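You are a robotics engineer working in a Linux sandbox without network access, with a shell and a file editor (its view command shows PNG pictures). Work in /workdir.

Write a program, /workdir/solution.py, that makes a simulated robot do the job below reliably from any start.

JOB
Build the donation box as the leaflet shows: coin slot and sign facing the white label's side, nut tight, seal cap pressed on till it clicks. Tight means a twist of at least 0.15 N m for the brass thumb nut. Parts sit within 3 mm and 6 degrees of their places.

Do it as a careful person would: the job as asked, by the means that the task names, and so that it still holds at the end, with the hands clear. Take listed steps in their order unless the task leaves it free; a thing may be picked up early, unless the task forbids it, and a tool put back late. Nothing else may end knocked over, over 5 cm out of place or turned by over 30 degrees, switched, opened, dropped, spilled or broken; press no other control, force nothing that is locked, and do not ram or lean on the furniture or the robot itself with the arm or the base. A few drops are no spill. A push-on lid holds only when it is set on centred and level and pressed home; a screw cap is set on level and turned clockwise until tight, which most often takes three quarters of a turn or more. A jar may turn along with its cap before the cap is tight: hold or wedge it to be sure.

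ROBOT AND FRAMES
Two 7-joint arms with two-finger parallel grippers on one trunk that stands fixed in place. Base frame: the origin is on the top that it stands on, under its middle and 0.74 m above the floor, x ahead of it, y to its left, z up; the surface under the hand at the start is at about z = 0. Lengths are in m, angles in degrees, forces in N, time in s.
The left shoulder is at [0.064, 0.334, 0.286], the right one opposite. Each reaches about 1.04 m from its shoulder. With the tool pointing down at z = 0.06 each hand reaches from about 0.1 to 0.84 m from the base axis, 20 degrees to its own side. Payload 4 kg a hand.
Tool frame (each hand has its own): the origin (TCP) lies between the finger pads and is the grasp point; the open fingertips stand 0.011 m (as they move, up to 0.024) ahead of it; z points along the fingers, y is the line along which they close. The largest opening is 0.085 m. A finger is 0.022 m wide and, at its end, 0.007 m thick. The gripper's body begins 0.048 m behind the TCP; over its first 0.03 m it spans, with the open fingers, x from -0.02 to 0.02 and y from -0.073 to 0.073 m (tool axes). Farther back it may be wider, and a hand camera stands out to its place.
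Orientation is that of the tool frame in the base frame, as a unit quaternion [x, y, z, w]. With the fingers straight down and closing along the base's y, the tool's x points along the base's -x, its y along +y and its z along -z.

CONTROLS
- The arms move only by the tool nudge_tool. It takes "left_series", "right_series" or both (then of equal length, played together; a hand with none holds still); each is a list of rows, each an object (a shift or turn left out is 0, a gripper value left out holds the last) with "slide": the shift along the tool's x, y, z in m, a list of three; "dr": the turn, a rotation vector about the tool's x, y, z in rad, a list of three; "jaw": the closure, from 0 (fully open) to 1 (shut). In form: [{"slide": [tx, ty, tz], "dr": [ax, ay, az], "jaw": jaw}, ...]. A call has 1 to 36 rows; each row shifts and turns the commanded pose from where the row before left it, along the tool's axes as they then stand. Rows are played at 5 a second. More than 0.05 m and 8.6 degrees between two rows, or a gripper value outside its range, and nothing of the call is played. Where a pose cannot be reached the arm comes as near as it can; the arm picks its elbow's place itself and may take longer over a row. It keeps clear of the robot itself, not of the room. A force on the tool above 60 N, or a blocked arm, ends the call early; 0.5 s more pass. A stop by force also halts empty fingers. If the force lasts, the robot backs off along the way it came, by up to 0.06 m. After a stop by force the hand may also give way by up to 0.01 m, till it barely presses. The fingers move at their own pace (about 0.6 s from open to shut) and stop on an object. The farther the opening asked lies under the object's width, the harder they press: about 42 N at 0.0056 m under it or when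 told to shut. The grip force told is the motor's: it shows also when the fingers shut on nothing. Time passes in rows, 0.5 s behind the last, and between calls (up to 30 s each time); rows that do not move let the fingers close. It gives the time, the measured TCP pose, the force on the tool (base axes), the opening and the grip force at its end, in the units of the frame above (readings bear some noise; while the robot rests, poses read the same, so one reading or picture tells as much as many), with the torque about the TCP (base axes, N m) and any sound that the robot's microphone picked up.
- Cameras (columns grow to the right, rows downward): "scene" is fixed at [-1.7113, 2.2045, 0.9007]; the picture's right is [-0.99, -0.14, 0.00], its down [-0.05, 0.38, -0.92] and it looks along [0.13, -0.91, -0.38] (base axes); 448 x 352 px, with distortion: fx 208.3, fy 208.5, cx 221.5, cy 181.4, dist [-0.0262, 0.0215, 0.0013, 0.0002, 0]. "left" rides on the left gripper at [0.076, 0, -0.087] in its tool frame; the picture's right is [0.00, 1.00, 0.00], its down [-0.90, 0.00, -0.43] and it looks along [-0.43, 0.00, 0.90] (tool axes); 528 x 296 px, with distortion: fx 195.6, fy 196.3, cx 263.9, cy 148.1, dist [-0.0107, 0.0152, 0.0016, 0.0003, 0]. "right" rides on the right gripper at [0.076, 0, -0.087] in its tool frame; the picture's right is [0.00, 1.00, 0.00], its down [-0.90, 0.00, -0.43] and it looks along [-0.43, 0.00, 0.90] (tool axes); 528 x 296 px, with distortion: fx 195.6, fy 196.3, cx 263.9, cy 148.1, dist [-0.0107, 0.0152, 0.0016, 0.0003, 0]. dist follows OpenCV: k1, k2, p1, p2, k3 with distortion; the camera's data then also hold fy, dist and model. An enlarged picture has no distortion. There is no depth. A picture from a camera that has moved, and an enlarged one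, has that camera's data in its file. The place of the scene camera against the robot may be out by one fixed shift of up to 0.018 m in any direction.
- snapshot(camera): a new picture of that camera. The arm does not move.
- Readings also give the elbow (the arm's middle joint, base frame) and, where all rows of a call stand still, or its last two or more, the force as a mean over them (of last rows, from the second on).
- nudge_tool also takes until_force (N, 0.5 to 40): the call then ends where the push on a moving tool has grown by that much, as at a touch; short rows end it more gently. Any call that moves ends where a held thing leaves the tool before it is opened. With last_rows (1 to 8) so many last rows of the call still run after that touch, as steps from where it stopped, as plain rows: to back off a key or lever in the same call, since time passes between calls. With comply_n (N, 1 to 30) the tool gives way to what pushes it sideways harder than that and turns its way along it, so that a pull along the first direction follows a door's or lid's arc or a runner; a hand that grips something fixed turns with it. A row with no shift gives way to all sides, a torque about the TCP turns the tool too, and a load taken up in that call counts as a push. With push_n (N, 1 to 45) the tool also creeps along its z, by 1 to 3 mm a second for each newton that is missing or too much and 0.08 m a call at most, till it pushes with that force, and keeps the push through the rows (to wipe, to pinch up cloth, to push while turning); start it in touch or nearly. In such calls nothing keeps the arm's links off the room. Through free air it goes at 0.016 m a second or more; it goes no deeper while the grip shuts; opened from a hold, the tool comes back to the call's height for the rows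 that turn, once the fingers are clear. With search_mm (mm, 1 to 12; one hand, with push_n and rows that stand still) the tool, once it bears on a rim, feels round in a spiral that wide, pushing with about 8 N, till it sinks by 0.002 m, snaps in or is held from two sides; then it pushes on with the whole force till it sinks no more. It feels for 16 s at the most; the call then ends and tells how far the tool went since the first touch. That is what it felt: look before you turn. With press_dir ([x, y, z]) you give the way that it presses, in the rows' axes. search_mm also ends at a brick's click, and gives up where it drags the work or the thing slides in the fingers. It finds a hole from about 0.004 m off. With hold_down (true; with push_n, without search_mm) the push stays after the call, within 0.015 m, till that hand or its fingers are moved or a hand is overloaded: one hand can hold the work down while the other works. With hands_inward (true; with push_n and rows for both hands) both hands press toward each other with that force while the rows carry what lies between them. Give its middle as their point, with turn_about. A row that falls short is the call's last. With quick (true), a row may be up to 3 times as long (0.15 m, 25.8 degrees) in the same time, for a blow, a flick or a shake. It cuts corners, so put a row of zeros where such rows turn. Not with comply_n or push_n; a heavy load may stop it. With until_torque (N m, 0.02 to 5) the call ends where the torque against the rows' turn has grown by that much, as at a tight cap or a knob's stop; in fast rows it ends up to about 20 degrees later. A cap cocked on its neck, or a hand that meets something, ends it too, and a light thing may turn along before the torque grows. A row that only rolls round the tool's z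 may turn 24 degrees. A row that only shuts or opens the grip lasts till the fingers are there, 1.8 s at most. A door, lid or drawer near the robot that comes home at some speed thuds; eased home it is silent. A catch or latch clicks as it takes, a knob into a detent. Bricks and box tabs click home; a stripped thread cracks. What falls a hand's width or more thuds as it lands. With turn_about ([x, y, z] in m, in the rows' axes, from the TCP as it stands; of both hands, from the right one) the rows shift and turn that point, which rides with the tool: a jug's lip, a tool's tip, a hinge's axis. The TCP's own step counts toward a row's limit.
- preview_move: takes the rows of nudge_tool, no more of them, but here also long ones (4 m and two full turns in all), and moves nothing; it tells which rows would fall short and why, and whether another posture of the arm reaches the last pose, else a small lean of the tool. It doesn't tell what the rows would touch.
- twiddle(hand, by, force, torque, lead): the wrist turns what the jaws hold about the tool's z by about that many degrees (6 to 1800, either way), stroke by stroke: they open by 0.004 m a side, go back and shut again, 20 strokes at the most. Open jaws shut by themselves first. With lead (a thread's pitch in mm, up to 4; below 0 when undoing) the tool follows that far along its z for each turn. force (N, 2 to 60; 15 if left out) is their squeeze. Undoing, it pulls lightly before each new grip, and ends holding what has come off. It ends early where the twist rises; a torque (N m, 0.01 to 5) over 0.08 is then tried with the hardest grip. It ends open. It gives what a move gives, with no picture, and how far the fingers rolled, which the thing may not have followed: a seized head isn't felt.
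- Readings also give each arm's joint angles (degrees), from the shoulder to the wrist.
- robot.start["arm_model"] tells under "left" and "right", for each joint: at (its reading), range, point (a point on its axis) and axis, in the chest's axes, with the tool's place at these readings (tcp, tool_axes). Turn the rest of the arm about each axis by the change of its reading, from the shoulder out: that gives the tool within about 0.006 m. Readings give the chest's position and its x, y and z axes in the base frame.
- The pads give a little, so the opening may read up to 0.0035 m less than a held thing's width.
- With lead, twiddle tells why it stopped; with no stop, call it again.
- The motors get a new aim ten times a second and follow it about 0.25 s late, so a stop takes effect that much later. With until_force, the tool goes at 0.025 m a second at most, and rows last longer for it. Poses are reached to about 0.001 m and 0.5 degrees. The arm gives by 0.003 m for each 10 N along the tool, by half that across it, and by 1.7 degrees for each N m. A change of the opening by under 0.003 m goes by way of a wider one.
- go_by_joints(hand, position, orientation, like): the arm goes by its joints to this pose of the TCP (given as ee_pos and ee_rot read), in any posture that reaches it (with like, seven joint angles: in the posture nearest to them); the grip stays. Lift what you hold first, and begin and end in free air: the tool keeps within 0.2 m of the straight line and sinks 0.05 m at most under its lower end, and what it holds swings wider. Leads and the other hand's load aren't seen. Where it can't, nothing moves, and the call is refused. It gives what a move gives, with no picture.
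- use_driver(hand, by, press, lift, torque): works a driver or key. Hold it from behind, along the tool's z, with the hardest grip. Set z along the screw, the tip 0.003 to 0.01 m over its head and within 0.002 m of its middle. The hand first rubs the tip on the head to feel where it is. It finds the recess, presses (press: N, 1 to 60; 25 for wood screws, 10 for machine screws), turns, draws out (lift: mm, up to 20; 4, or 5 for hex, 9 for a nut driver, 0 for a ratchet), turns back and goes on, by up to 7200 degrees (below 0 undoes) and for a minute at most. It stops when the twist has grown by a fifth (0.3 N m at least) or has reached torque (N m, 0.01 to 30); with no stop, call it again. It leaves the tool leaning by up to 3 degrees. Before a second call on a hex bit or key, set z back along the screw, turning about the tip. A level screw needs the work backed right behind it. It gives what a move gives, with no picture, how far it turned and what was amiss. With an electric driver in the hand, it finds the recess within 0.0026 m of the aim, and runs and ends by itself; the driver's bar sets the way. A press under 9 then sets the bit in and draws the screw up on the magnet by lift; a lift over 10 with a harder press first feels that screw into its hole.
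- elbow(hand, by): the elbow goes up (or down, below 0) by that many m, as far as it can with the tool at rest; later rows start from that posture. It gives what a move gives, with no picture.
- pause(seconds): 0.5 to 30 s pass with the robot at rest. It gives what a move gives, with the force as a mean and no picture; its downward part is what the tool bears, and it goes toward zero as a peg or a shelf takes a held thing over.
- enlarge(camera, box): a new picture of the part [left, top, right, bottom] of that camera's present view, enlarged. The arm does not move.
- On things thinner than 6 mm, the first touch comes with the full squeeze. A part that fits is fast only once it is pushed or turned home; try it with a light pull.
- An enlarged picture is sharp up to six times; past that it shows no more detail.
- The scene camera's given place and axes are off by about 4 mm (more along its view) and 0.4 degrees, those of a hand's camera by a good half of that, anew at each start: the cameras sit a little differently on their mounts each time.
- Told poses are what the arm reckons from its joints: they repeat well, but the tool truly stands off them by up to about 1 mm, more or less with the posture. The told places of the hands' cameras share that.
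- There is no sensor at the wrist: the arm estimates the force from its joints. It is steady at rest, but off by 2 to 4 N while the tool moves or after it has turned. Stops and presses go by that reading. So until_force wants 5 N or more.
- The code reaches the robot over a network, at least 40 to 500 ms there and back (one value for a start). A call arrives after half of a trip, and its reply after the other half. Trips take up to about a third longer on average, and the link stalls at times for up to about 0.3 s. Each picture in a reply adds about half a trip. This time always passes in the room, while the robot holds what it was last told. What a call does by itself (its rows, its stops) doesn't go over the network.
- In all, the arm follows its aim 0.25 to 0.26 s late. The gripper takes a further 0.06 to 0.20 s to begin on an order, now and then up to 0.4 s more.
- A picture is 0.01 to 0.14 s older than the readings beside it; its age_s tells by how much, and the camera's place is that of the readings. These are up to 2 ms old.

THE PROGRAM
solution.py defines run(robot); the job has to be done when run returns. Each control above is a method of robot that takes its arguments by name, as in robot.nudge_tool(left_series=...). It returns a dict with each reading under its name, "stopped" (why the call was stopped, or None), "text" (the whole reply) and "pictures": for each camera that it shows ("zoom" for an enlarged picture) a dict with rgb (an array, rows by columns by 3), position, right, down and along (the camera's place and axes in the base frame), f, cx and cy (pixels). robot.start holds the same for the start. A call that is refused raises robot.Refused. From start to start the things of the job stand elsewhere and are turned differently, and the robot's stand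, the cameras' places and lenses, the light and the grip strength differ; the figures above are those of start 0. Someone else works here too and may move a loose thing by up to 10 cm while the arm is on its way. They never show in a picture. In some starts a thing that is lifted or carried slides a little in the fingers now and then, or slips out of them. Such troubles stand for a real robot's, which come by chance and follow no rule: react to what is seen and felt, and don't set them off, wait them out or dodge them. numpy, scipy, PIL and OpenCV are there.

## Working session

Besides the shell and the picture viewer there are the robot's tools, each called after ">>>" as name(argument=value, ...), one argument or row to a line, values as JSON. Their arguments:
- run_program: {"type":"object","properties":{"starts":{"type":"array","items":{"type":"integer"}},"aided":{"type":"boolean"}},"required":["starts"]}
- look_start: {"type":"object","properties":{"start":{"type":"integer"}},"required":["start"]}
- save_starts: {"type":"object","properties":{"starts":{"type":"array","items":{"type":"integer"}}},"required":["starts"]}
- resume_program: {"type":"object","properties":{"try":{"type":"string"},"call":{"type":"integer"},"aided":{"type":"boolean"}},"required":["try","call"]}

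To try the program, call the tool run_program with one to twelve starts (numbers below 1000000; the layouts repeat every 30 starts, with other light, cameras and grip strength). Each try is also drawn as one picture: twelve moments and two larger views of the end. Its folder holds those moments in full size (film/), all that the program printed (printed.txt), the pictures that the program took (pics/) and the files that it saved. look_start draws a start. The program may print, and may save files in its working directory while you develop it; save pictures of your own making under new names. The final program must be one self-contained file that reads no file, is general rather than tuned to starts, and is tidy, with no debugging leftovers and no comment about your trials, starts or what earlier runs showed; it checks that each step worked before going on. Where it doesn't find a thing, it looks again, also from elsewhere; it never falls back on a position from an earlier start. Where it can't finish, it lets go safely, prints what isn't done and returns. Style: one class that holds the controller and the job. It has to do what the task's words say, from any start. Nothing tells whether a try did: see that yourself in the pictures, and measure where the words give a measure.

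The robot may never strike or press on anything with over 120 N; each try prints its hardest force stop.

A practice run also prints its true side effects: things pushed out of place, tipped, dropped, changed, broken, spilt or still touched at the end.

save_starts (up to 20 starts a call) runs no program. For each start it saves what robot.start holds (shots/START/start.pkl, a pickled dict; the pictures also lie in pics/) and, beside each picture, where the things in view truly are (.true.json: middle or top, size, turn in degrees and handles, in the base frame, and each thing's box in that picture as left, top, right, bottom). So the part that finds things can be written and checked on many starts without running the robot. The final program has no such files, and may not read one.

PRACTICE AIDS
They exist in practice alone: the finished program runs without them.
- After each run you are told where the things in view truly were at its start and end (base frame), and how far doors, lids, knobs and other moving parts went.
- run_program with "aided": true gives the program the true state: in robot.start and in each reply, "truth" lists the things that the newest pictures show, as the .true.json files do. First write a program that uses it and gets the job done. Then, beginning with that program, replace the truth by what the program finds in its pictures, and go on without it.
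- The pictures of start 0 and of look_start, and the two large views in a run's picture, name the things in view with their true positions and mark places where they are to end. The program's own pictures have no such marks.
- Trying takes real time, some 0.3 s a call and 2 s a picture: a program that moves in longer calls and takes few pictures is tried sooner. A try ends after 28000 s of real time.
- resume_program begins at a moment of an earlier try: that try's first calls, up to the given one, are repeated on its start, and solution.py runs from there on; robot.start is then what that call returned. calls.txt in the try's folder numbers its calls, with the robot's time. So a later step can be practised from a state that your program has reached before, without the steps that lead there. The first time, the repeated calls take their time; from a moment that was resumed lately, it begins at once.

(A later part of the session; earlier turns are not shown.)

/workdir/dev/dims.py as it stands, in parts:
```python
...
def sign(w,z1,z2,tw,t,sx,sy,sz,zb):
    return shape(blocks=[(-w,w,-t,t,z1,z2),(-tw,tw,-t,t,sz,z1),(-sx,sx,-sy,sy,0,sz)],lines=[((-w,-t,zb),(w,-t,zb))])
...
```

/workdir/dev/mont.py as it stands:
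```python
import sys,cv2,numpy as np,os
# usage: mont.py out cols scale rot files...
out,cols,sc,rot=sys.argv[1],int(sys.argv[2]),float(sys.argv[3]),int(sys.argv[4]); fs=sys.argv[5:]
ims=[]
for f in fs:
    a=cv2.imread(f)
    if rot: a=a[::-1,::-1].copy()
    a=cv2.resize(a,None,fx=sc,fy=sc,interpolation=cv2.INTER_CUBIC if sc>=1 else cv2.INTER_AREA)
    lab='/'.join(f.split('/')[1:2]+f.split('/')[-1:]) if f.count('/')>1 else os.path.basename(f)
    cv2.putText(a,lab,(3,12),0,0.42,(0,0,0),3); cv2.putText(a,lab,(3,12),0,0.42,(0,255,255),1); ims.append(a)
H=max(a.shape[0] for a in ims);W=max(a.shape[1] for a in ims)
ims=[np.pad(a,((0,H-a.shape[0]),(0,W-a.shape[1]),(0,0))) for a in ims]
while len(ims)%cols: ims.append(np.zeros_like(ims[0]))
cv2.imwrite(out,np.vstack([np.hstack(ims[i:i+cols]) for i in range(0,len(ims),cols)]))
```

View /workdir/tmp/a.png

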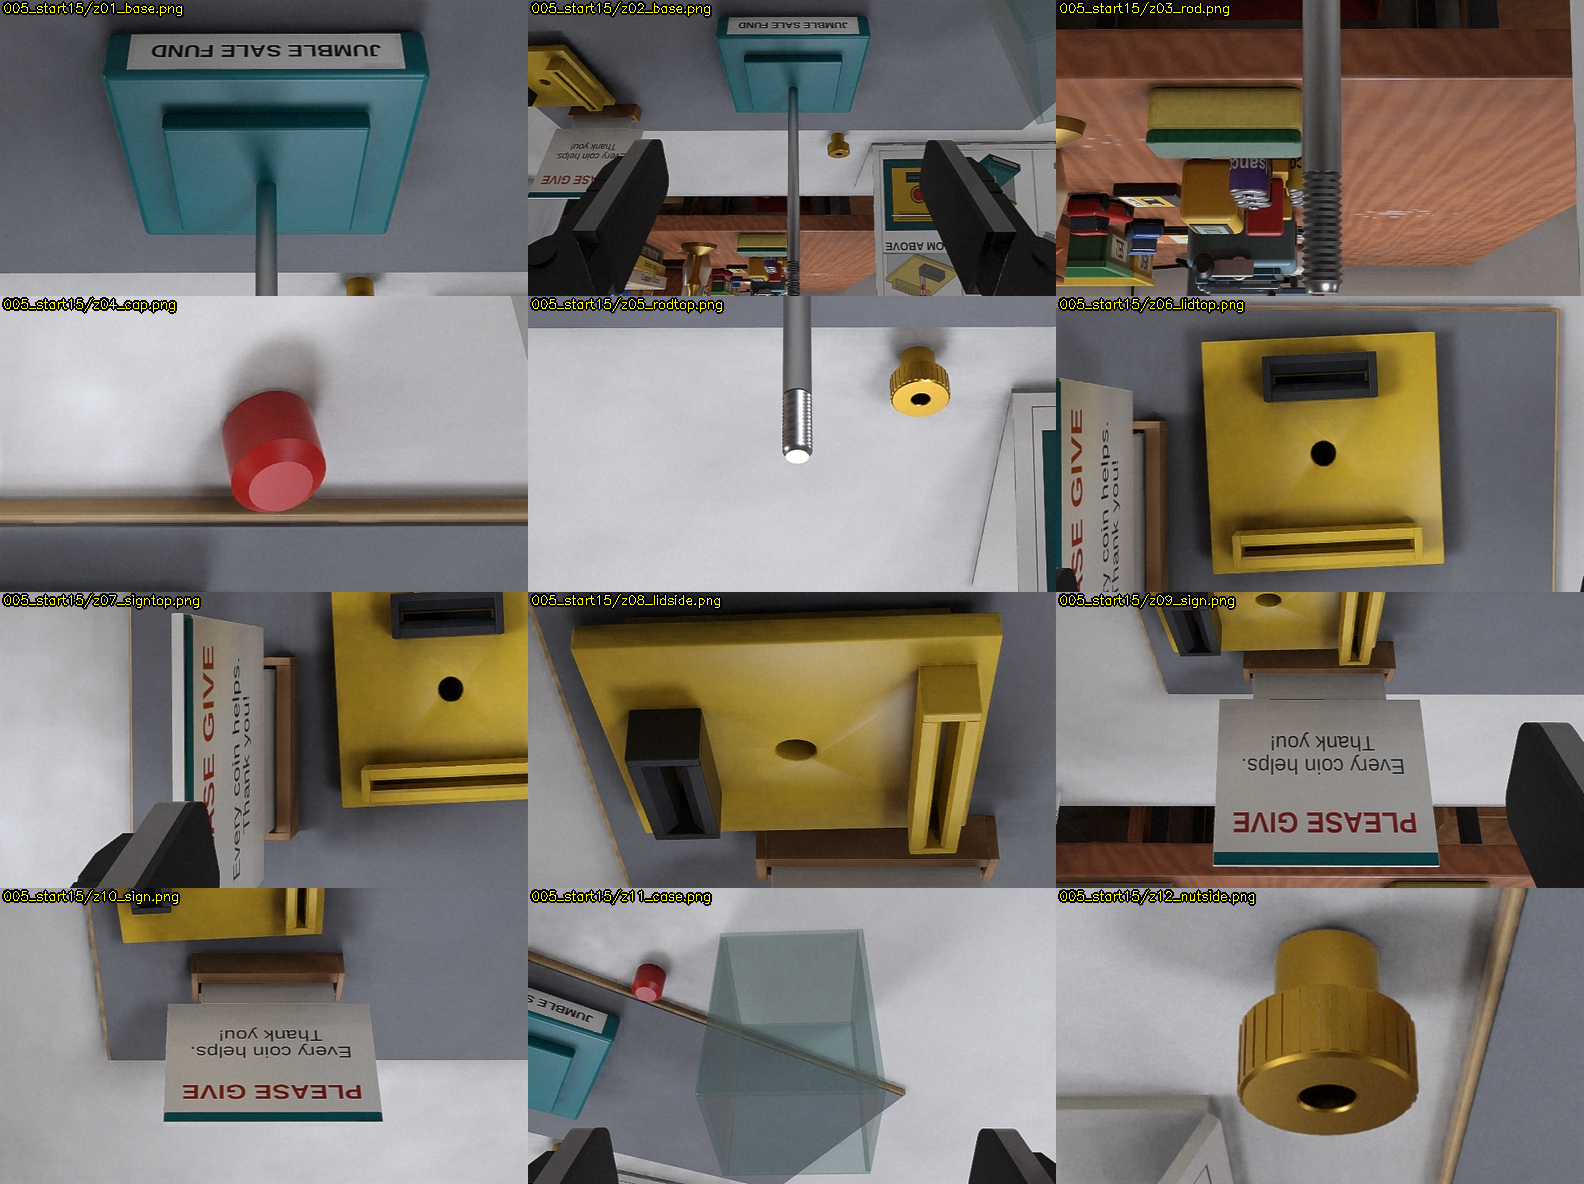

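```bash
cd /workdir; cut -c1-260 runs/007_start15/log.txt | tail -42; cat runs/007_start15/printed.txt | tail -20
```

```text
move left [0.5103 0.0809 0.2938] err [ 0.3 -2.   0.7] [-0.32  0.16 -0.08] None F [1.4, 1.7, 0.2] M [-0.24, 0.69, -0.19] gap 0.0853 0.0 j [10, 33, -34, 69, 18, 83, -132] t 30.1 []
move left [0.5431 0.05   0.2923] err [ 0.2  0.  -0.8] [ 0.    0.11 -0.23] None F [2.2, 3.2, -0.6] M [-0.29, 0.77, -0.14] gap 0.0853 0.1 j [8, 45, -54, 58, 34, 92, -51] t 34.7 []
move left [0.5095 0.0169 0.2929] err [-0.5 -0.2 -0.2] [ 0.32 -0.32 -0.08] None F [1.4, 2.6, 0.2] M [-0.07, 0.49, -0.09] gap 0.0853 0.1 j [8, 50, -71, 61, 47, 96, 26] t 39.4 []
move left [ 0.5102 -0.0652  0.2627] err [ 0.2 22.8  7.4] [-5.38  0.24  0.05] None F [0.0, 2.8, -0.9] M [-0.2, 0.5, -0.04] gap 0.0853 0.0 j [43, 62, -34, 19, 43, 117, 41] t 42.8 ['left hand out of reach, approached as far as the arm can: row 4 (row 4: joint 6 a
move left [0.4612 0.0779 0.2899] err [ 0.3 -0.5  1. ] [-0.06 -0.14  0.09] None F [2.0, 1.5, -1.3] M [-0.08, 0.5, -0.26] gap 0.0853 0.1 j [2, 14, -37, 101, 14, 49, -15] t 47.4 []
move left [0.4561 0.1975 0.2424] err [-0.4  0.4  0. ] [0.03 0.01 0.15] None F [1.9, 1.9, 1.7] M [0.03, 0.47, -0.35] gap 0.0853 0.1 j [-17, 13, -17, 114, -34, 48, -88] t 53.5 []
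move left [0.4563 0.1976 0.4001] err [0.2 0.1 0.1] [0.17 0.05 0.07] None F [1.5, 2.1, 2.0] M [-0.19, 0.56, -0.37] gap 0.0853 0.1 j [-16, 5, -15, 92, -28, 74, -103] t 56.8 []
home left [0.3596 0.3802 0.4205]  None F [1.1, 1.4, 0.1] M [0.01, 0.46, -0.08] gap 0.0853 0.0 j [-20, -1, -9, 87, 0, 94, -80] t 59.0 []
move right [ 0.2994 -0.1492  0.4001] err [-0.6  0.8  0.1] [-0.32 -0.    0.16] None F [-1.6, 1.0, -1.8] M [0.2, 0.0, 0.25] gap 0.0853 0.0 j [-3, -1, -38, 90, 0, 91, -125] t 61.1 []
move right [0.5118 0.0166 0.2955] err [ 1.8 -0.5  2.4] [0.32 0.   0.08] None F [-1.6, 1.7, -2.3] M [-0.15, -0.11, 0.15] gap 0.0853 0.1 j [22, 41, -36, 55, 22, 89, -140] t 64.6 []
move right [0.5425 0.0499 0.2932] err [-0.4 -0.1  0.1] [ 0.11  0.   -0.23] None F [-2.0, 2.2, -2.6] M [-0.08, -0.11, 0.46] gap 0.0853 0.2 j [24, 52, -50, 39, 38, 99, -54] t 69.1 []
move right [0.5094 0.0829 0.2927] err [-0.6  0.  -0.4] [ 0.08 -0.08  0.16] None F [-1.1, 1.1, -1.3] M [0.19, 0.04, 0.37] gap 0.0853 0.1 j [26, 55, -64, 41, 48, 102, 28] t 73.7 []
move right [0.5095 0.1192 0.2802] err [ -0.5 -68.8  24.9] [16.4   0.04  0.16] None F [-2.0, 1.8, -1.8] M [-0.09, -0.06, 0.3] gap 0.0853 0.0 j [45, 65, -53, 7, 57, 118, 41] t 76.7 ['right hand out of reach, approached as far as the arm can: row 2 (row 2: joint 
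move right [0.4616 0.0222 0.2879] err [ 0.7  0.6 -1. ] [-0.15  0.16  0.01] None F [-1.4, 2.2, -0.7] M [-0.12, 0.2, 0.37] gap 0.0853 0.1 j [8, 28, -54, 89, 37, 59, -41] t 82.0 []
move right [ 0.4558 -0.0974  0.2421] err [-0.7 -0.3 -0.3] [ 0.12 -0.06  0.01] None F [-1.6, 2.6, -0.4] M [-0.26, -0.12, 0.3] gap 0.0853 0.1 j [-18, 18, -40, 112, -20, 36, -115] t 88.1 []
move right [ 0.4567 -0.0969  0.4003] err [0.8 0.3 0.3] [-0.08 -0.02 -0.18] None F [-3.2, 2.1, -1.1] M [-0.07, -0.45, -0.08] gap 0.0853 0.0 j [-20, 8, -40, 90, -20, 65, -123] t 91.3 []
home right [ 0.3598 -0.379   0.4201]  None F [-0.4, 2.4, -1.6] M [0.12, 0.31, 0.2] gap 0.0853 0.0 j [-27, -1, -16, 87, 0, 94, -80] t 94.3 []
move right [ 0.4194 -0.1015  0.3299] err [-0.6 -1.5 -0.1] [-0.23  0.34  0.34] None F [-2.4, 2.3, -3.1] M [0.05, 0.02, 0.43] gap 0.0853 0.0 j [4, 21, -42, 82, 14, 83, -45] t 98.2 []
move left [0.4194 0.1403 0.4189] err [-0.6  0.3 -1.1] [ 0.24  0.4  -0.1 ] None F [0.0, 1.5, 2.5] M [0.29, 0.36, -0.21] gap 0.0853 0.2 j [-17, 9, -12, 97, -48, 85, -75] t 100.3 []
move right [ 0.4194 -0.1002  0.3295] err [-0.6 -0.2 -0.5] [ 0.16 -0.   -0.32] None F [-1.9, 3.2, -1.7] M [-0.17, -0.16, 0.25] gap 0.0 30.9 j [-8, 28, -64, 82, 25, 85, 34] t 104.4 []
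move right [ 0.4202 -0.0992  0.3298] err [ 0.2  0.8 -0.2] [-0.   -0.16  0.16] None F [-1.4, 2.3, -1.9] M [-0.12, -0.03, 0.17] gap 0.0853 0.0 j [-7, 28, -64, 82, 25, 86, 34] t 106.2 []
home left [0.36   0.3802 0.4203]  None F [2.6, 1.1, -1.4] M [-0.09, 0.73, -0.09] gap 0.0853 0.0 j [-17, -1, -7, 87, 0, 94, -80] t 109.8 []
move right [ 0.2996 -0.2504  0.281 ] err [-0.4 -0.4  1. ] [ 0.23 -0.23 -0.34] None F [-1.3, 2.7, -2.5] M [0.02, 0.13, 0.44] gap 0.0 28.3 j [-33, -7, -44, 116, -5, 69, -10] t 112.8 []
move right [ 0.2988 -0.2501  0.0795] err [-1.2 -0.1 -0.5] [-0.11  0.23  0.34] None F [-1.9, 1.6, -1.0] M [0.05, 0.0, 0.41] gap 0.0 28.1 j [-9, 24, -35, 138, 33, 25, -53] t 114.9 []
pause right [ 0.299  -0.2502  0.0793]  None F [-2.1, 1.7, -0.7] M [-0.03, -0.04, 0.35] gap 0.0 28.8 j [-9, 24, -35, 138, 33, 25, -53] t 116.1 []
move right [ 0.3    -0.2499  0.0803] err [0.  0.1 0.3] [-0.11  0.23  0.23] None F [-2.2, 1.6, -1.1] M [-0.02, -0.09, 0.37] gap 0.0 28.1 j [-9, 24, -35, 138, 32, 26, -53] t 117.0 []
move right [ 0.3    -0.2497  0.0802] err [0.  0.3 0.2] [ 0.11 -0.23 -0.23] None F [-1.8, 1.4, -1.2] M [0.02, 0.03, 0.33] gap 0.0 28.8 j [-9, 24, -35, 139, 33, 25, -54] t 117.8 []
move right [ 0.3003 -0.2512  0.0799] err [ 0.3 -1.2 -0.1] [-0.11  0.11  0.11] None F [-1.7, 2.0, -1.1] M [0.01, 0.12, 0.43] gap 0.0 28.3 j [-10, 24, -35, 138, 32, 26, -53] t 118.7 []
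nudge {} right [ 0.3004 -0.2511  0.0801]  None F [-2.0, 2.1, -1.1] M [-0.03, 0.05, 0.44] gap 0.0 28.6 j [-10, 24, -35, 138, 32, 25, -53] t 119.6 []
nudge {} right [ 0.3004 -0.2511  0.0801]  None F [-1.9, 2.2, -1.1] M [-0.05, 0.06, 0.42] gap 0.0 28.8 j [-10, 24, -35, 138, 32, 25, -53] t 120.5 []
nudge {} right [ 0.3012 -0.2506  0.0804]  None F [-2.4, 1.3, -1.2] M [0.02, -0.1, 0.43] gap 0.0 28.3 j [-10, 24, -35, 138, 32, 26, -53] t 121.3 []
nudge {} right [ 0.3005 -0.2511  0.0802]  None F [-2.2, 1.7, -1.1] M [-0.02, 0.02, 0.51] gap 0.0 28.5 j [-10, 24, -35, 138, 32, 25, -53] t 122.2 []
nudge {} right [ 0.3005 -0.2511  0.0802]  None F [-2.1, 1.8, -0.9] M [-0.01, 0.05, 0.51] gap 0.0 28.5 j [-10, 24, -35, 138, 32, 25, -53] t 123.1 []
move right [ 0.2993 -0.25    0.0238] err [-0.7  0.  23.8] [-0.11  0.11  0.11] stopped in row 16 (right hand): the force on the tool changed by as much as was asked; the commanded pose now lies on the row's line, as far along as the tool got F [0.2, 1.2, 1.3] M
nudge {} right [ 0.3003 -0.2493  0.0238]  None F [0.5, 1.5, 0.6] M [-0.22, -0.01, 0.03] gap 0.0 28.7 j [8, 32, -13, 142, 47, 10, -66] t 127.9 []
nudge {} right [ 0.3003 -0.2494  0.0238]  None F [0.5, 1.4, 0.4] M [-0.2, -0.01, 0.02] gap 0.0 29.1 j [8, 32, -13, 142, 47, 10, -66] t 128.8 []
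nudge {} right [ 0.3003 -0.2494  0.0237]  None F [0.1, 1.3, 3.8] M [-0.21, 0.0, 0.01] gap 0.0 28.1 j [8, 32, -13, 142, 47, 10, -66] t 129.7 []
nudge {} right [ 0.3003 -0.2494  0.0237]  None F [0.1, 1.2, 7.1] M [-0.2, 0.02, 0.03] gap 0.0 28.5 j [8, 32, -13, 142, 47, 10, -66] t 130.5 []
nudge {} right [ 0.3002 -0.2494  0.0237]  None F [-0.1, 1.0, 10.4] M [-0.2, 0.06, 0.02] gap 0.0 28.1 j [8, 32, -13, 142, 47, 10, -66] t 131.4 []
nudge {} right [ 0.3002 -0.2494  0.0237]  None F [-0.1, 1.0, 10.6] M [-0.19, 0.06, 0.02] gap 0.0 28.0 j [8, 32, -13, 142, 47, 10, -66] t 132.7 []
nudge {} right [ 0.3002 -0.2494  0.0237]  None F [-0.1, 1.1, 10.5] M [-0.2, 0.05, 0.02] gap 0.0 27.9 j [8, 32, -13, 142, 47, 10, -66] t 134.0 []
nudge {} right [ 0.3006 -0.2491  0.0405]  None F [-0.2, 0.7, -0.9] M [-0.05, -0.08, -0.11] gap 0.0 28.5 j [3, 30, -20, 141, 43, 15, -63] t 134.8 []
```

```bash
cd /workdir; cat > dev/lib3.py <<'EOF'
import numpy as np, cv2, pickle
from scipy.spatial.transform import Rotation as Rot
CAM_P=np.array([0.076,0,-0.0868])
CAM_R=Rot.from_matrix(np.array([[0,1,0],[-0.9026,0,-0.4305],[-0.4305,0,0.9026]]).T).as_matrix()
LOG=open('log.txt','w')
def log(*a): print(*a,file=LOG,flush=True)
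def rv(v): return Rot.from_rotvec(v).as_matrix()
def Z(z): return np.array([0,0,z])
def yawm(a): return rv([0,0,np.radians(a)])
def down(yaw,tilt=0):
    a=np.radians(yaw); x=np.array([np.cos(a),np.sin(a),0]); z=np.array([0,0,-1.]); return np.column_stack([x,np.cross(z,x),z])@rv([0,-np.radians(tilt),0])
def split(R):
    z=R[:,2]; ax=np.cross([0,0,-1],z); s=np.linalg.norm(ax); sw=ax/max(s,1e-9)*np.arctan2(s,-z[2]); x=rv(-sw)@R[:,0]
    return sw,np.degrees(np.arctan2(x[1],x[0]))
def tip(gap): return 0.011+np.sqrt(0.0575**2-(gap/2-0.0057)**2)-0.044
class B:
    def __init__(s,robot):
        s.r=robot; s.s=robot.start; s.n=0; s.truth={}; s.note(robot.start)
        if 'left_ee_pos' not in s.s: s.call('pause',seconds=0.5)
        s.cmd={h:s.pose(h) for h in ('left','right')}
    def note(s,r):
        for t in r.get('truth',[]): s.truth[t['name']]=t
        if 'left_ee_pos' in r: s.s=r
        return r
    def call(s,name,**kw): return s.note(getattr(s.r,name)(**kw))
    def do(s,name,**kw):
        s.call(name,**kw); h=kw.get('hand','left'); s.rep(h,name+str(kw))
        if 'hand' in kw: s.cmd[h]=s.pose(h)
        return s.s
    def pose(s,h): return np.array(s.s[h+'_ee_pos']),Rot.from_quat(s.s[h+'_ee_rot']).as_matrix()
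    def rows(s,h,p,R,step=0.04,ang=8.0,jaw=None):
        p0,R0=s.cmd[h]; p=np.array(p,float); (s0,y0),(s1,y1)=split(R0),split(R)
        sh=np.array([0.06,0.33 if h=='left' else -0.33]); az=lambda p,R: np.degrees(np.arctan2(*((p-0.31*R[:,2])[:2]-sh)[::-1]))
        dy=(y1-y0+180)%360-180
        j7=s.s[h+'_joint angles'][6]+(1 if h=='left' else -1)*(az(p,R)-az(p0,R0)-dy)
        if abs(j7)>185 and abs(dy)>30: dy-=360*np.sign(dy)
        n=max(1,int(np.ceil(max(np.linalg.norm(p-p0)/step,(abs(dy)+np.degrees(np.linalg.norm(s1-s0)))/ang))))
        Rs=[rv(s0+(s1-s0)*i/n)@down(y0+dy*i/n) for i in range(n+1)]; out=[]
        for i in range(n):
            r={'slide':(Rs[i].T@(p-p0)/n).tolist(),'dr':Rot.from_matrix(Rs[i].T@Rs[i+1]).as_rotvec().tolist()}
            if jaw is not None: r['jaw']=jaw
            out.append(r)
        return out
    def rep(s,h,tag,p=None,R=None):
        p1,R1=s.pose(h); e='' if p is None else f"err {np.round((p1-p)*1000,1)} {np.round(np.degrees(Rot.from_matrix(R1@R.T).as_rotvec()),1)}"
        extra=[l for l in s.s['text'].split('\n') if not l.startswith(('left_','right_','chest','clock','left joints','right joints','truth'))]
        log(tag,h[0],p1,e,'F',s.s[h+'_wrist_force'],'M',s.s[h+'_moment'],'gap',s.s[h+'_finger_gap'],s.s[h+'_grip_force'],'j',np.round(s.s[h+'_joint angles']).astype(int).tolist(),'t',s.s['clock'],extra or '',s.s['stopped'] if s.s['stopped'] and not extra else '')
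    def nudge(s,h,rows,**kw):
        s.call('nudge_tool',**{h+'_series':rows},**kw); s.rep(h,'nudge '+str(kw)); s.cmd[h]=s.pose(h); return s.s
    def move(s,h,p,R=None,step=0.04,ang=8.0,jaw=None,**kw):
        if R is None: R=s.cmd[h][1]
        p=np.array(p,float); rows=s.rows(h,p,R,step,ang,jaw)
        while rows:
            s.call('nudge_tool',**{h+'_series':rows[:36]},**kw); rows=rows[36:]
            if s.s['stopped']: break
        q,Q=s.pose(h)
        s.cmd[h]=(p,R) if not s.s['stopped'] and np.linalg.norm(q-p)<0.002 else (q,R if Rot.from_matrix(Q@R.T).magnitude()<0.015 else Q)
        s.rep(h,'move'+(str(kw) if kw else ''),p,R); return s.s
    def by(s,h,d,**kw): return s.move(h,s.cmd[h][0]+d,**kw)
    def jaw(s,h,gap):
        s.call('nudge_tool',**{h+'_series':[{'jaw':float(np.clip(1-gap/0.085,0,1))}]}); s.rep(h,f'jaw {gap}'); return s.s[h+'_finger_gap']
    def home(s,h):
        sg=1 if h=='left' else -1; p,R=s.cmd[h]
        if p[2]<0.39: s.move(h,[p[0],p[1],0.40],R)
        p,R=np.array([0.36,0.38*sg,0.42]),down(90*sg)
        s.call('go_by_joints',hand=h,position=p.tolist(),orientation=Rot.from_matrix(R).as_quat().tolist(),like=[-9,0,0,87,0,93,-80]); s.rep(h,'home'); s.cmd[h]=p,R
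    def keep(s,h,pic,tag):
        s.n+=1; pic=dict(pic,hand=h,truth=dict(s.truth),tag=tag)
        if h!='scene': pic.update(tool=s.pose(h),gap=s.s[h+'_finger_gap'])
        pickle.dump(pic,open(f'z{s.n:02d}_{tag}.pkl','wb')); cv2.imwrite(f'z{s.n:02d}_{tag}.png',pic['rgb'][...,::-1]); return pic
    def snap(s,h,tag): return s.keep(h,s.call('snapshot',camera=h)['pictures'][h],tag)
    def zoom(s,h,box,tag): return s.keep(h,s.call('enlarge',camera=h,box=[int(round(b)) for b in box])['pictures']['zoom'],tag)
    def aim(s,h,target,size,tag=''):
        p,R=s.pose(h); c=p+R@CAM_P; Rc=R@CAM_R
        q=Rc.T@(np.array(target)-c); u=263.9+195.6*q[0]/q[2]; v=148.1+196.3*q[1]/q[2]
        hh=np.clip(195.6*size/q[2]/2,25,148); w=hh*528/296
        u=np.clip(u,w,528-w); v=np.clip(v,hh,296-hh)
        return s.zoom(h,[u-w,v-hh,u+w,v+hh],tag)
    def goview(s,h,target,yaw,tilt,dist,off=-8):
        R=down(yaw,tilt); d=R@CAM_R@[0,np.sin(np.radians(off)),np.cos(np.radians(off))]
        s.move(h,np.array(target)-d*dist-R@CAM_P,R)
    def view(s,h,target,yaw,tilt,dist,size,tag,off=-8):
        s.goview(h,target,yaw,tilt,dist,off); s.call('pause',seconds=0.5)
        return s.aim(h,target,size,tag)
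    def get(s,name): return [v for k,v in s.truth.items() if name in k][0]
    def at(s,name):
        t=s.get(name); return np.array([*t['centre'][:2],t['foot_top_z'][0]]),t['yaw']
    def tell(s,*names):
        for n in names:
            try: t=s.get(n); log('   TRUE',t['name'],t['centre'],t['yaw'],t['tilt'],t['foot_top_z'])
            except IndexError: log('   TRUE none',n)
EOF
cat > dev/e5.py <<'EOF'
def run(robot):
    b=B(robot); b.home('left'); b.home('right'); h='left'
    b.move(h,[0.35,0.05,0.40],down(0)); b.snap(h,'wide')
    b.move(h,[0.55,0.05,0.40],down(90)); b.snap(h,'wide')
    b.tell('box base','case','lid','nut','cap','sign','board','leaflet')
    p,yaw=b.at('box base')
    b.move(h,p+Z(0.25),down(90),jaw=0.5); b.move(h,p+Z(0.145)); b.do('pause',seconds=1)
    b.jaw(h,0); b.by(h,Z(0.03),step=0.01); b.do('pause',seconds=1); b.snap(h,'held'); b.tell('box base')
    b.move(h,p+[-0.0,0.0,0.175],down(0)); b.do('pause',seconds=1); b.snap(h,'held'); b.tell('box base')
    b.by(h,np.array([-0.01,-0.06,0]));
    b.by(h,Z(-0.04),step=0.004,until_force=8); b.do('pause',seconds=1); b.jaw(h,0.04); b.do('pause',seconds=1); b.by(h,Z(0.15)); b.snap(h,'put'); b.tell('box base')
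EOF
cat dev/lib3.py dev/e5.py > solution.py
```

```text
(no output)
```

>>> run_program(
  starts=[15],
  aided=true,
)

```text
start 15: the program ran to its end; ended at 59 s after 25 calls; force stops 0; side effects: none; picture: runs/008_start15/film.png
truly, at the start (base frame, m): donation box base middle [0.51, 0.05, 0.096], turned -180.0 degrees; clear coin case middle [0.652, 0.181, 0.055], turned 122.0 degrees; coin slot lid middle [0.287, 0.033, 0.02], turned -87.0 degrees; appeal sign middle [0.31, -0.035, 0.055], turned -180.0 degrees; brass thumb nut middle [0.567, -0.121, 0.013], turned 32.0 degrees; red seal cap middle [0.572, 0.143, 0.009], turned 155.0 degrees; sponge middle [0.45, -0.46, 0.076]; grey work board middle [0.51, 0.015, 0.011], turned -180.0 degrees; battery middle [0.46, -0.538, 0.085], turned 157.0 degrees; battery middle [0.5, -0.538, 0.085], turned 133.0 degrees; candlestick middle [0.3, -0.56, 0.138], turned 90.0 degrees
truly, at the end (base frame, m): donation box base middle [0.5, -0.011, 0.096], turned 93.0 degrees; clear coin case middle [0.652, 0.181, 0.055], turned 122.0 degrees; coin slot lid middle [0.287, 0.033, 0.02], turned -87.0 degrees; appeal sign middle [0.31, -0.035, 0.055], turned -180.0 degrees; brass thumb nut middle [0.567, -0.121, 0.013], turned 32.0 degrees; red seal cap middle [0.572, 0.143, 0.009], turned 155.0 degrees; grey work board middle [0.51, 0.015, 0.011], turned -180.0 degrees; candlestick middle [0.3, -0.56, 0.138], turned 90.0 degrees; sponge middle [0.45, -0.46, 0.076]; battery middle [0.46, -0.538, 0.085], turned 157.0 degrees; battery middle [0.5, -0.538, 0.085], turned 133.0 degrees; book middle [0.128, -0.552, 0.126], turned -177.0 degrees; book middle [0.129, -0.546, 0.102],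 turned 178.0 degrees; donation box leaflet middle [0.827, -0.233, 0.133], turned -179.0 degrees; china owl middle [0.27, -0.69, 0.114], turned 90.0 degrees
```

```bash
cd /workdir; cut -c1-330 runs/008_start15/log.txt; cat runs/008_start15/printed.txt | tail; python3 dev/mont.py tmp/a.png 2 1.3 0 runs/008_start15/z*.png
```

```text
move l [0.4141 0.1999 0.3997] err [ 0.   0.3 -0.3] [-0.1 -0.1  0. ] F [-0.4, 0.3, -2.3] M [-0.04, -0.04, -0.05] gap 0.0853 0.1 j [-32, 25, -82, 79, 25, 97, 134] t 1.0  
home l [0.3597 0.38   0.4201]  F [0.9, 2.0, -1.1] M [-0.18, 0.47, -0.24] gap 0.0853 0.1 j [-22, -1, -12, 87, 0, 94, -80] t 12.6  
move r [ 0.416  -0.1983  0.4003] err [ 0.6 -0.3  0.3] [ 0.1 -0.1  0. ] F [-0.5, 1.0, -0.8] M [-0.05, -0.18, -0.01] gap 0.0853 0.0 j [-28, 21, -72, 78, 20, 95, 139] t 13.7  
home r [ 0.3597 -0.3799  0.4195]  F [-1.5, 1.8, -1.8] M [0.07, -0.14, 0.2] gap 0.0853 0.1 j [-23, -1, -13, 87, 0, 94, -80] t 25.5  
move l [0.35   0.0496 0.3992] err [ 0.  -0.4 -0.8] [ 0.  -0.1 -0.1] F [2.8, 3.3, 0.6] M [-0.2, 0.98, -0.18] gap 0.0853 0.0 j [15, 16, -40, 75, 10, 93, -54] t 28.6  
move l [0.5501 0.0498 0.3992] err [ 0.1 -0.2 -0.8] [-0.2  0.1  0.1] F [1.9, 2.3, -1.1] M [-0.27, 0.69, -0.14] gap 0.0853 0.1 j [25, 40, -16, 33, 11, 108, -124] t 32.2  
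   TRUE donation box base [0.51, 0.05, 0.096] -180.0 0 [0.007, 0.185]
   TRUE clear coin case [0.652, 0.181, 0.055] 122.0 0 [0.0, 0.11]
   TRUE coin slot lid [0.287, 0.033, 0.02] -87.0 0 [0.007, 0.033]
   TRUE brass thumb nut [0.567, -0.121, 0.013] 32.0 0 [0.0, 0.026]
   TRUE red seal cap [0.572, 0.143, 0.009] 155.0 0 [0.0, 0.018]
   TRUE appeal sign [0.31, -0.035, 0.055] -180.0 0 [0.007, 0.103]
   TRUE grey work board [0.51, 0.015, 0.011] -180.0 0 [0.0, 0.021]
   TRUE none leaflet
move l [0.5098 0.0498 0.2575] err [-0.2 -0.2  0.5] [ 0.2 -0.2  0. ] F [2.6, 1.5, -0.7] M [-0.12, 0.63, -0.1] gap 0.0429 0.1 j [21, 34, -19, 71, 11, 77, -130] t 34.0  
move l [0.5095 0.0499 0.1512] err [-0.5 -0.1 -0.8] [-0.  -0.2  0. ] F [2.4, 1.3, -0.1] M [-0.06, 0.68, 0.0] gap 0.0429 0.0 j [22, 39, -17, 82, 12, 61, -131] t 35.2  
pause{'seconds': 1} l [0.5095 0.0501 0.1514]  F [1.8, 2.1, 0.1] M [-0.17, 0.59, 0.0] gap 0.0429 0.1 j [22, 39, -17, 82, 12, 61, -131] t 36.9  
jaw 0 l [0.5099 0.0501 0.1513]  F [2.3, 2.6, -0.3] M [-0.27, 0.58, 0.02] gap 0.0081 39.8 j [22, 39, -17, 82, 12, 61, -131] t 38.7  
move l [0.5105 0.0493 0.1817] err [ 0.5 -0.7 -0.3] [-0.  -0.2  0. ] F [0.9, 1.6, -11.8] M [-0.08, 0.5, -0.13] gap 0.0081 39.6 j [21, 37, -18, 79, 12, 65, -131] t 40.7  
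pause{'seconds': 1} l [0.51   0.05   0.1818]  F [1.3, 1.0, -12.1] M [0.02, 0.51, -0.15] gap 0.0081 40.2 j [21, 37, -18, 79, 12, 65, -131] t 42.4  
   TRUE donation box base [0.51, 0.05, 0.127] -180.0 0 [0.037, 0.216]
move l [0.5109 0.0501 0.1816] err [ 0.9  0.1 -0.4] [0.1 0.  0.3] F [2.7, 3.8, -10.2] M [-0.25, 0.73, -0.04] gap 0.0081 39.6 j [10, 42, -41, 78, 28, 69, -53] t 45.9  
pause{'seconds': 1} l [0.5108 0.05   0.1817]  F [2.0, 4.1, -10.3] M [-0.31, 0.62, -0.05] gap 0.0081 40.3 j [10, 42, -41, 78, 28, 69, -54] t 47.6  
   TRUE donation box base [0.511, 0.051, 0.126] 92.0 0 [0.037, 0.215]
move l [ 0.5007 -0.0103  0.1811] err [ 0.7 -0.3 -0.9] [-0.1  0.   0.1] F [2.5, 2.8, -11.1] M [-0.19, 0.85, -0.09] gap 0.0081 40.1 j [18, 45, -39, 72, 28, 72, -57] t 49.1  
move{'until_force': 8} l [ 0.4999 -0.0106  0.1516] err [-0.1 -0.6  9.6] [0. 0. 0.] F [-1.3, 0.1, -5.9] M [-0.01, -0.23, 0.06] gap 0.0081 39.9 j [18, 47, -38, 75, 29, 68, -58] t 51.9 ["stopped in row 11 (left hand): the force on the tool changed by as much as was asked; the commanded pose now lies on the row's line, as far along 
pause{'seconds': 1} l [ 0.5003 -0.0104  0.1518]  F [-3.0, -0.8, -7.2] M [-0.03, -0.24, 0.02] gap 0.0081 39.7 j [18, 47, -38, 75, 29, 68, -58] t 53.6  
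jaw 0.04 l [ 0.5    -0.0105  0.1507]  F [-1.8, 0.3, 1.1] M [-0.06, -0.22, -0.04] gap 0.0403 0.0 j [18, 47, -38, 75, 29, 68, -58] t 55.4  
pause{'seconds': 1} l [ 0.5001 -0.0106  0.1509]  F [-2.8, 0.5, 1.5] M [-0.1, -0.34, -0.04] gap 0.0403 0.2 j [18, 47, -38, 75, 29, 68, -58] t 57.1  
move l [ 0.5    -0.0103  0.3016] err [0.1 0.3 0. ] [-0.2  0.   0. ] F [-1.0, 0.7, 0.5] M [-0.19, -0.12, 0.09] gap 0.0403 0.0 j [20, 40, -40, 57, 25, 90, -53] t 58.6  
   TRUE donation box base [0.5, -0.011, 0.096] 93.0 0 [0.007, 0.185]
```

View /workdir/tmp/a.png

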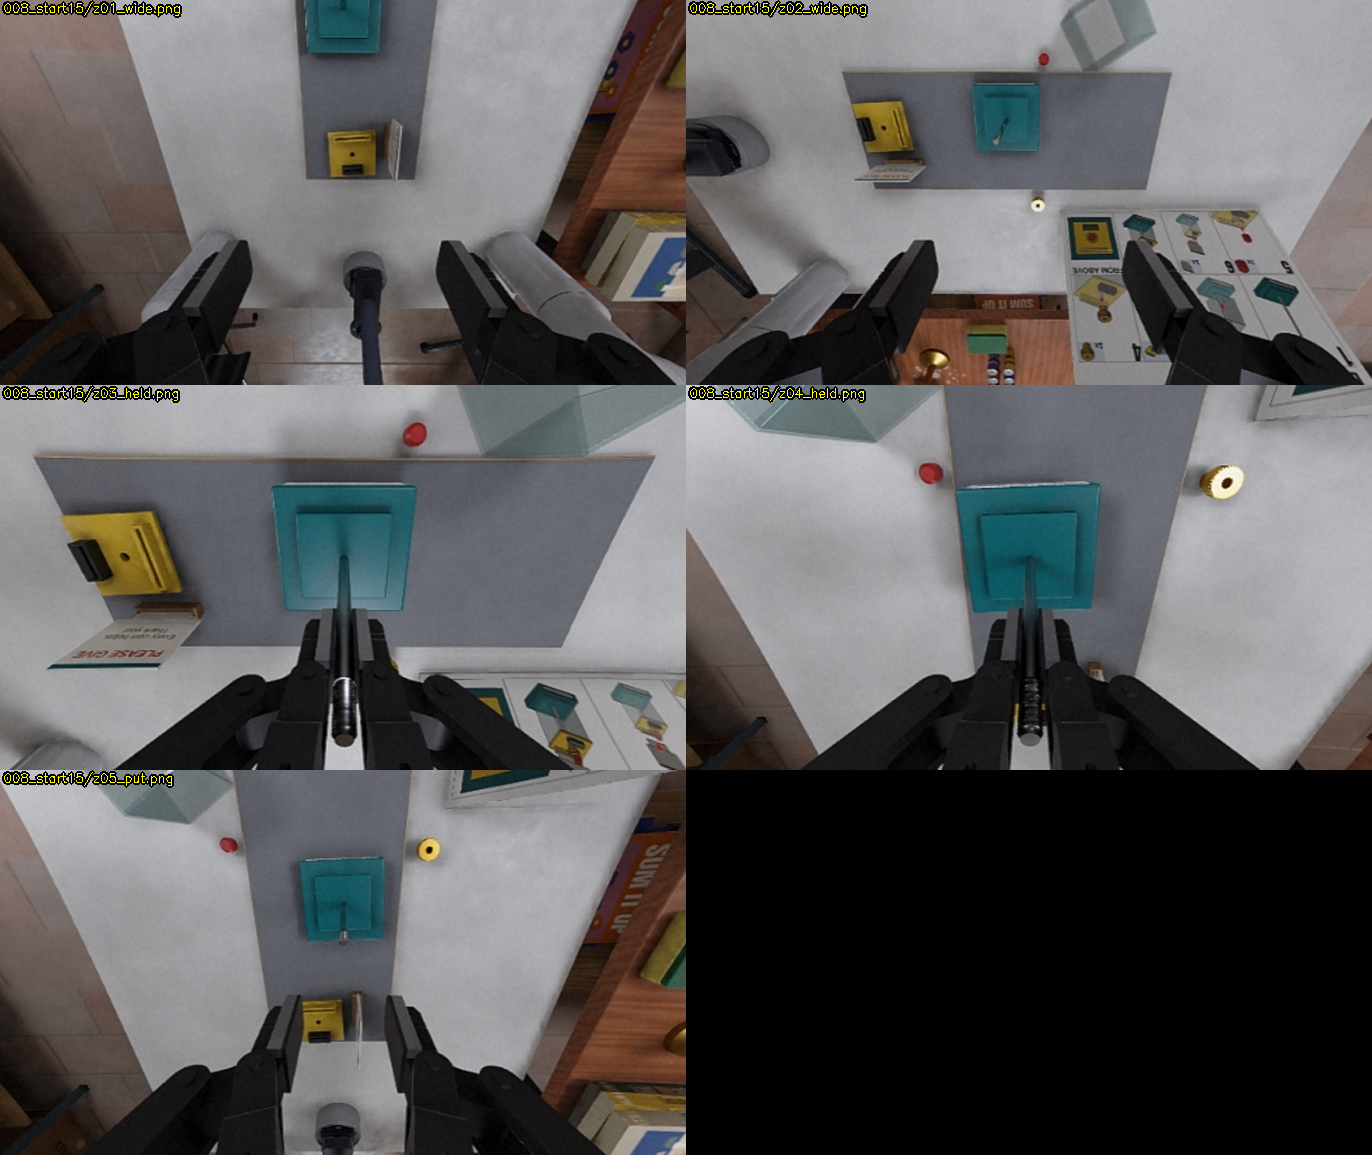

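```bash
cd /workdir; cat > dev/e6.py <<'EOF'
def run(robot):
    b=B(robot); h='left'
    c,cy=np.array([0.652,0.181,0]),122-90; p,by=np.array([0.5,-0.0106,0.007]),3
    g=np.array([-0.012,-0.0391,0.108])
    b.move(h,c+yawm(cy)@g+Z(0.15),down(cy,-30),jaw=0.65); b.snap(h,'pre')
    b.goview('right',p+Z(0.06),-90,35,0.30)
    b.move(h,c+yawm(cy)@g+Z(0.03)); b.move(h,c+yawm(cy)@g,step=0.005,until_force=8); b.snap(h,'at')
    b.jaw(h,0); b.snap(h,'grip'); b.tell('case')
    b.by(h,Z(0.21)); b.do('pause',seconds=1); b.snap(h,'lift'); b.tell('case')
    at=p+yawm(by)@g
    b.move(h,at+Z(0.2),down(by,-30)); b.snap(h,'over'); b.tell('case','box base')
    b.move(h,at+Z(0.036)); b.snap(h,'near'); b.aim('right',p+Z(0.08),0.25,'side'); b.tell('case','box base')
    for dx,dy in ((0,0),(1.5,0),(-1.5,0),(0,1.5),(0,-1.5),(2.5,0),(-2.5,0),(0,2.5),(0,-2.5)):
        o=np.array([dx,dy,0])/1000; log('OFFSET',dx,dy)
        b.move(h,at+o+Z(0.036)); b.move(h,at+o+Z(0.018),step=0.004,until_force=8)
        b.by(h,Z(0.014))
    b.snap(h,'near'); b.tell('case','box base')
EOF
cat dev/lib3.py dev/e6.py > solution.py
```

```text
(no output)
```

>>> resume_program(
  try="008_start15",
  call=24,
  aided=true,
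)

```text
start 15: the program ran to its end; ended at 109 s after 44 calls; force stops 0; side effects: box case is still touched; picture: runs/009_start15/film.png
truly, at the start (base frame, m): donation box base middle [0.51, 0.05, 0.096], turned -180.0 degrees; clear coin case middle [0.652, 0.181, 0.055], turned 122.0 degrees; coin slot lid middle [0.287, 0.033, 0.02], turned -87.0 degrees; appeal sign middle [0.31, -0.035, 0.055], turned -180.0 degrees; brass thumb nut middle [0.567, -0.121, 0.013], turned 32.0 degrees; red seal cap middle [0.572, 0.143, 0.009], turned 155.0 degrees; sponge middle [0.45, -0.46, 0.076]; grey work board middle [0.51, 0.015, 0.011], turned -180.0 degrees; battery middle [0.46, -0.538, 0.085], turned 157.0 degrees; battery middle [0.5, -0.538, 0.085], turned 133.0 degrees; candlestick middle [0.3, -0.56, 0.138], turned 90.0 degrees
truly, at the end (base frame, m): donation box base middle [0.5, -0.011, 0.096], turned 93.0 degrees; clear coin case middle [0.5, -0.013, 0.1], turned 93.0 degrees; coin slot lid middle [0.287, 0.033, 0.02], turned -87.0 degrees; appeal sign middle [0.31, -0.035, 0.055], turned -180.0 degrees; brass thumb nut middle [0.567, -0.121, 0.013], turned 32.0 degrees; red seal cap middle [0.572, 0.143, 0.009], turned 155.0 degrees; grey work board middle [0.51, 0.015, 0.011], turned -180.0 degrees; sponge middle [0.45, -0.46, 0.076]; donation box leaflet middle [0.827, -0.233, 0.133], turned -179.0 degrees
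```

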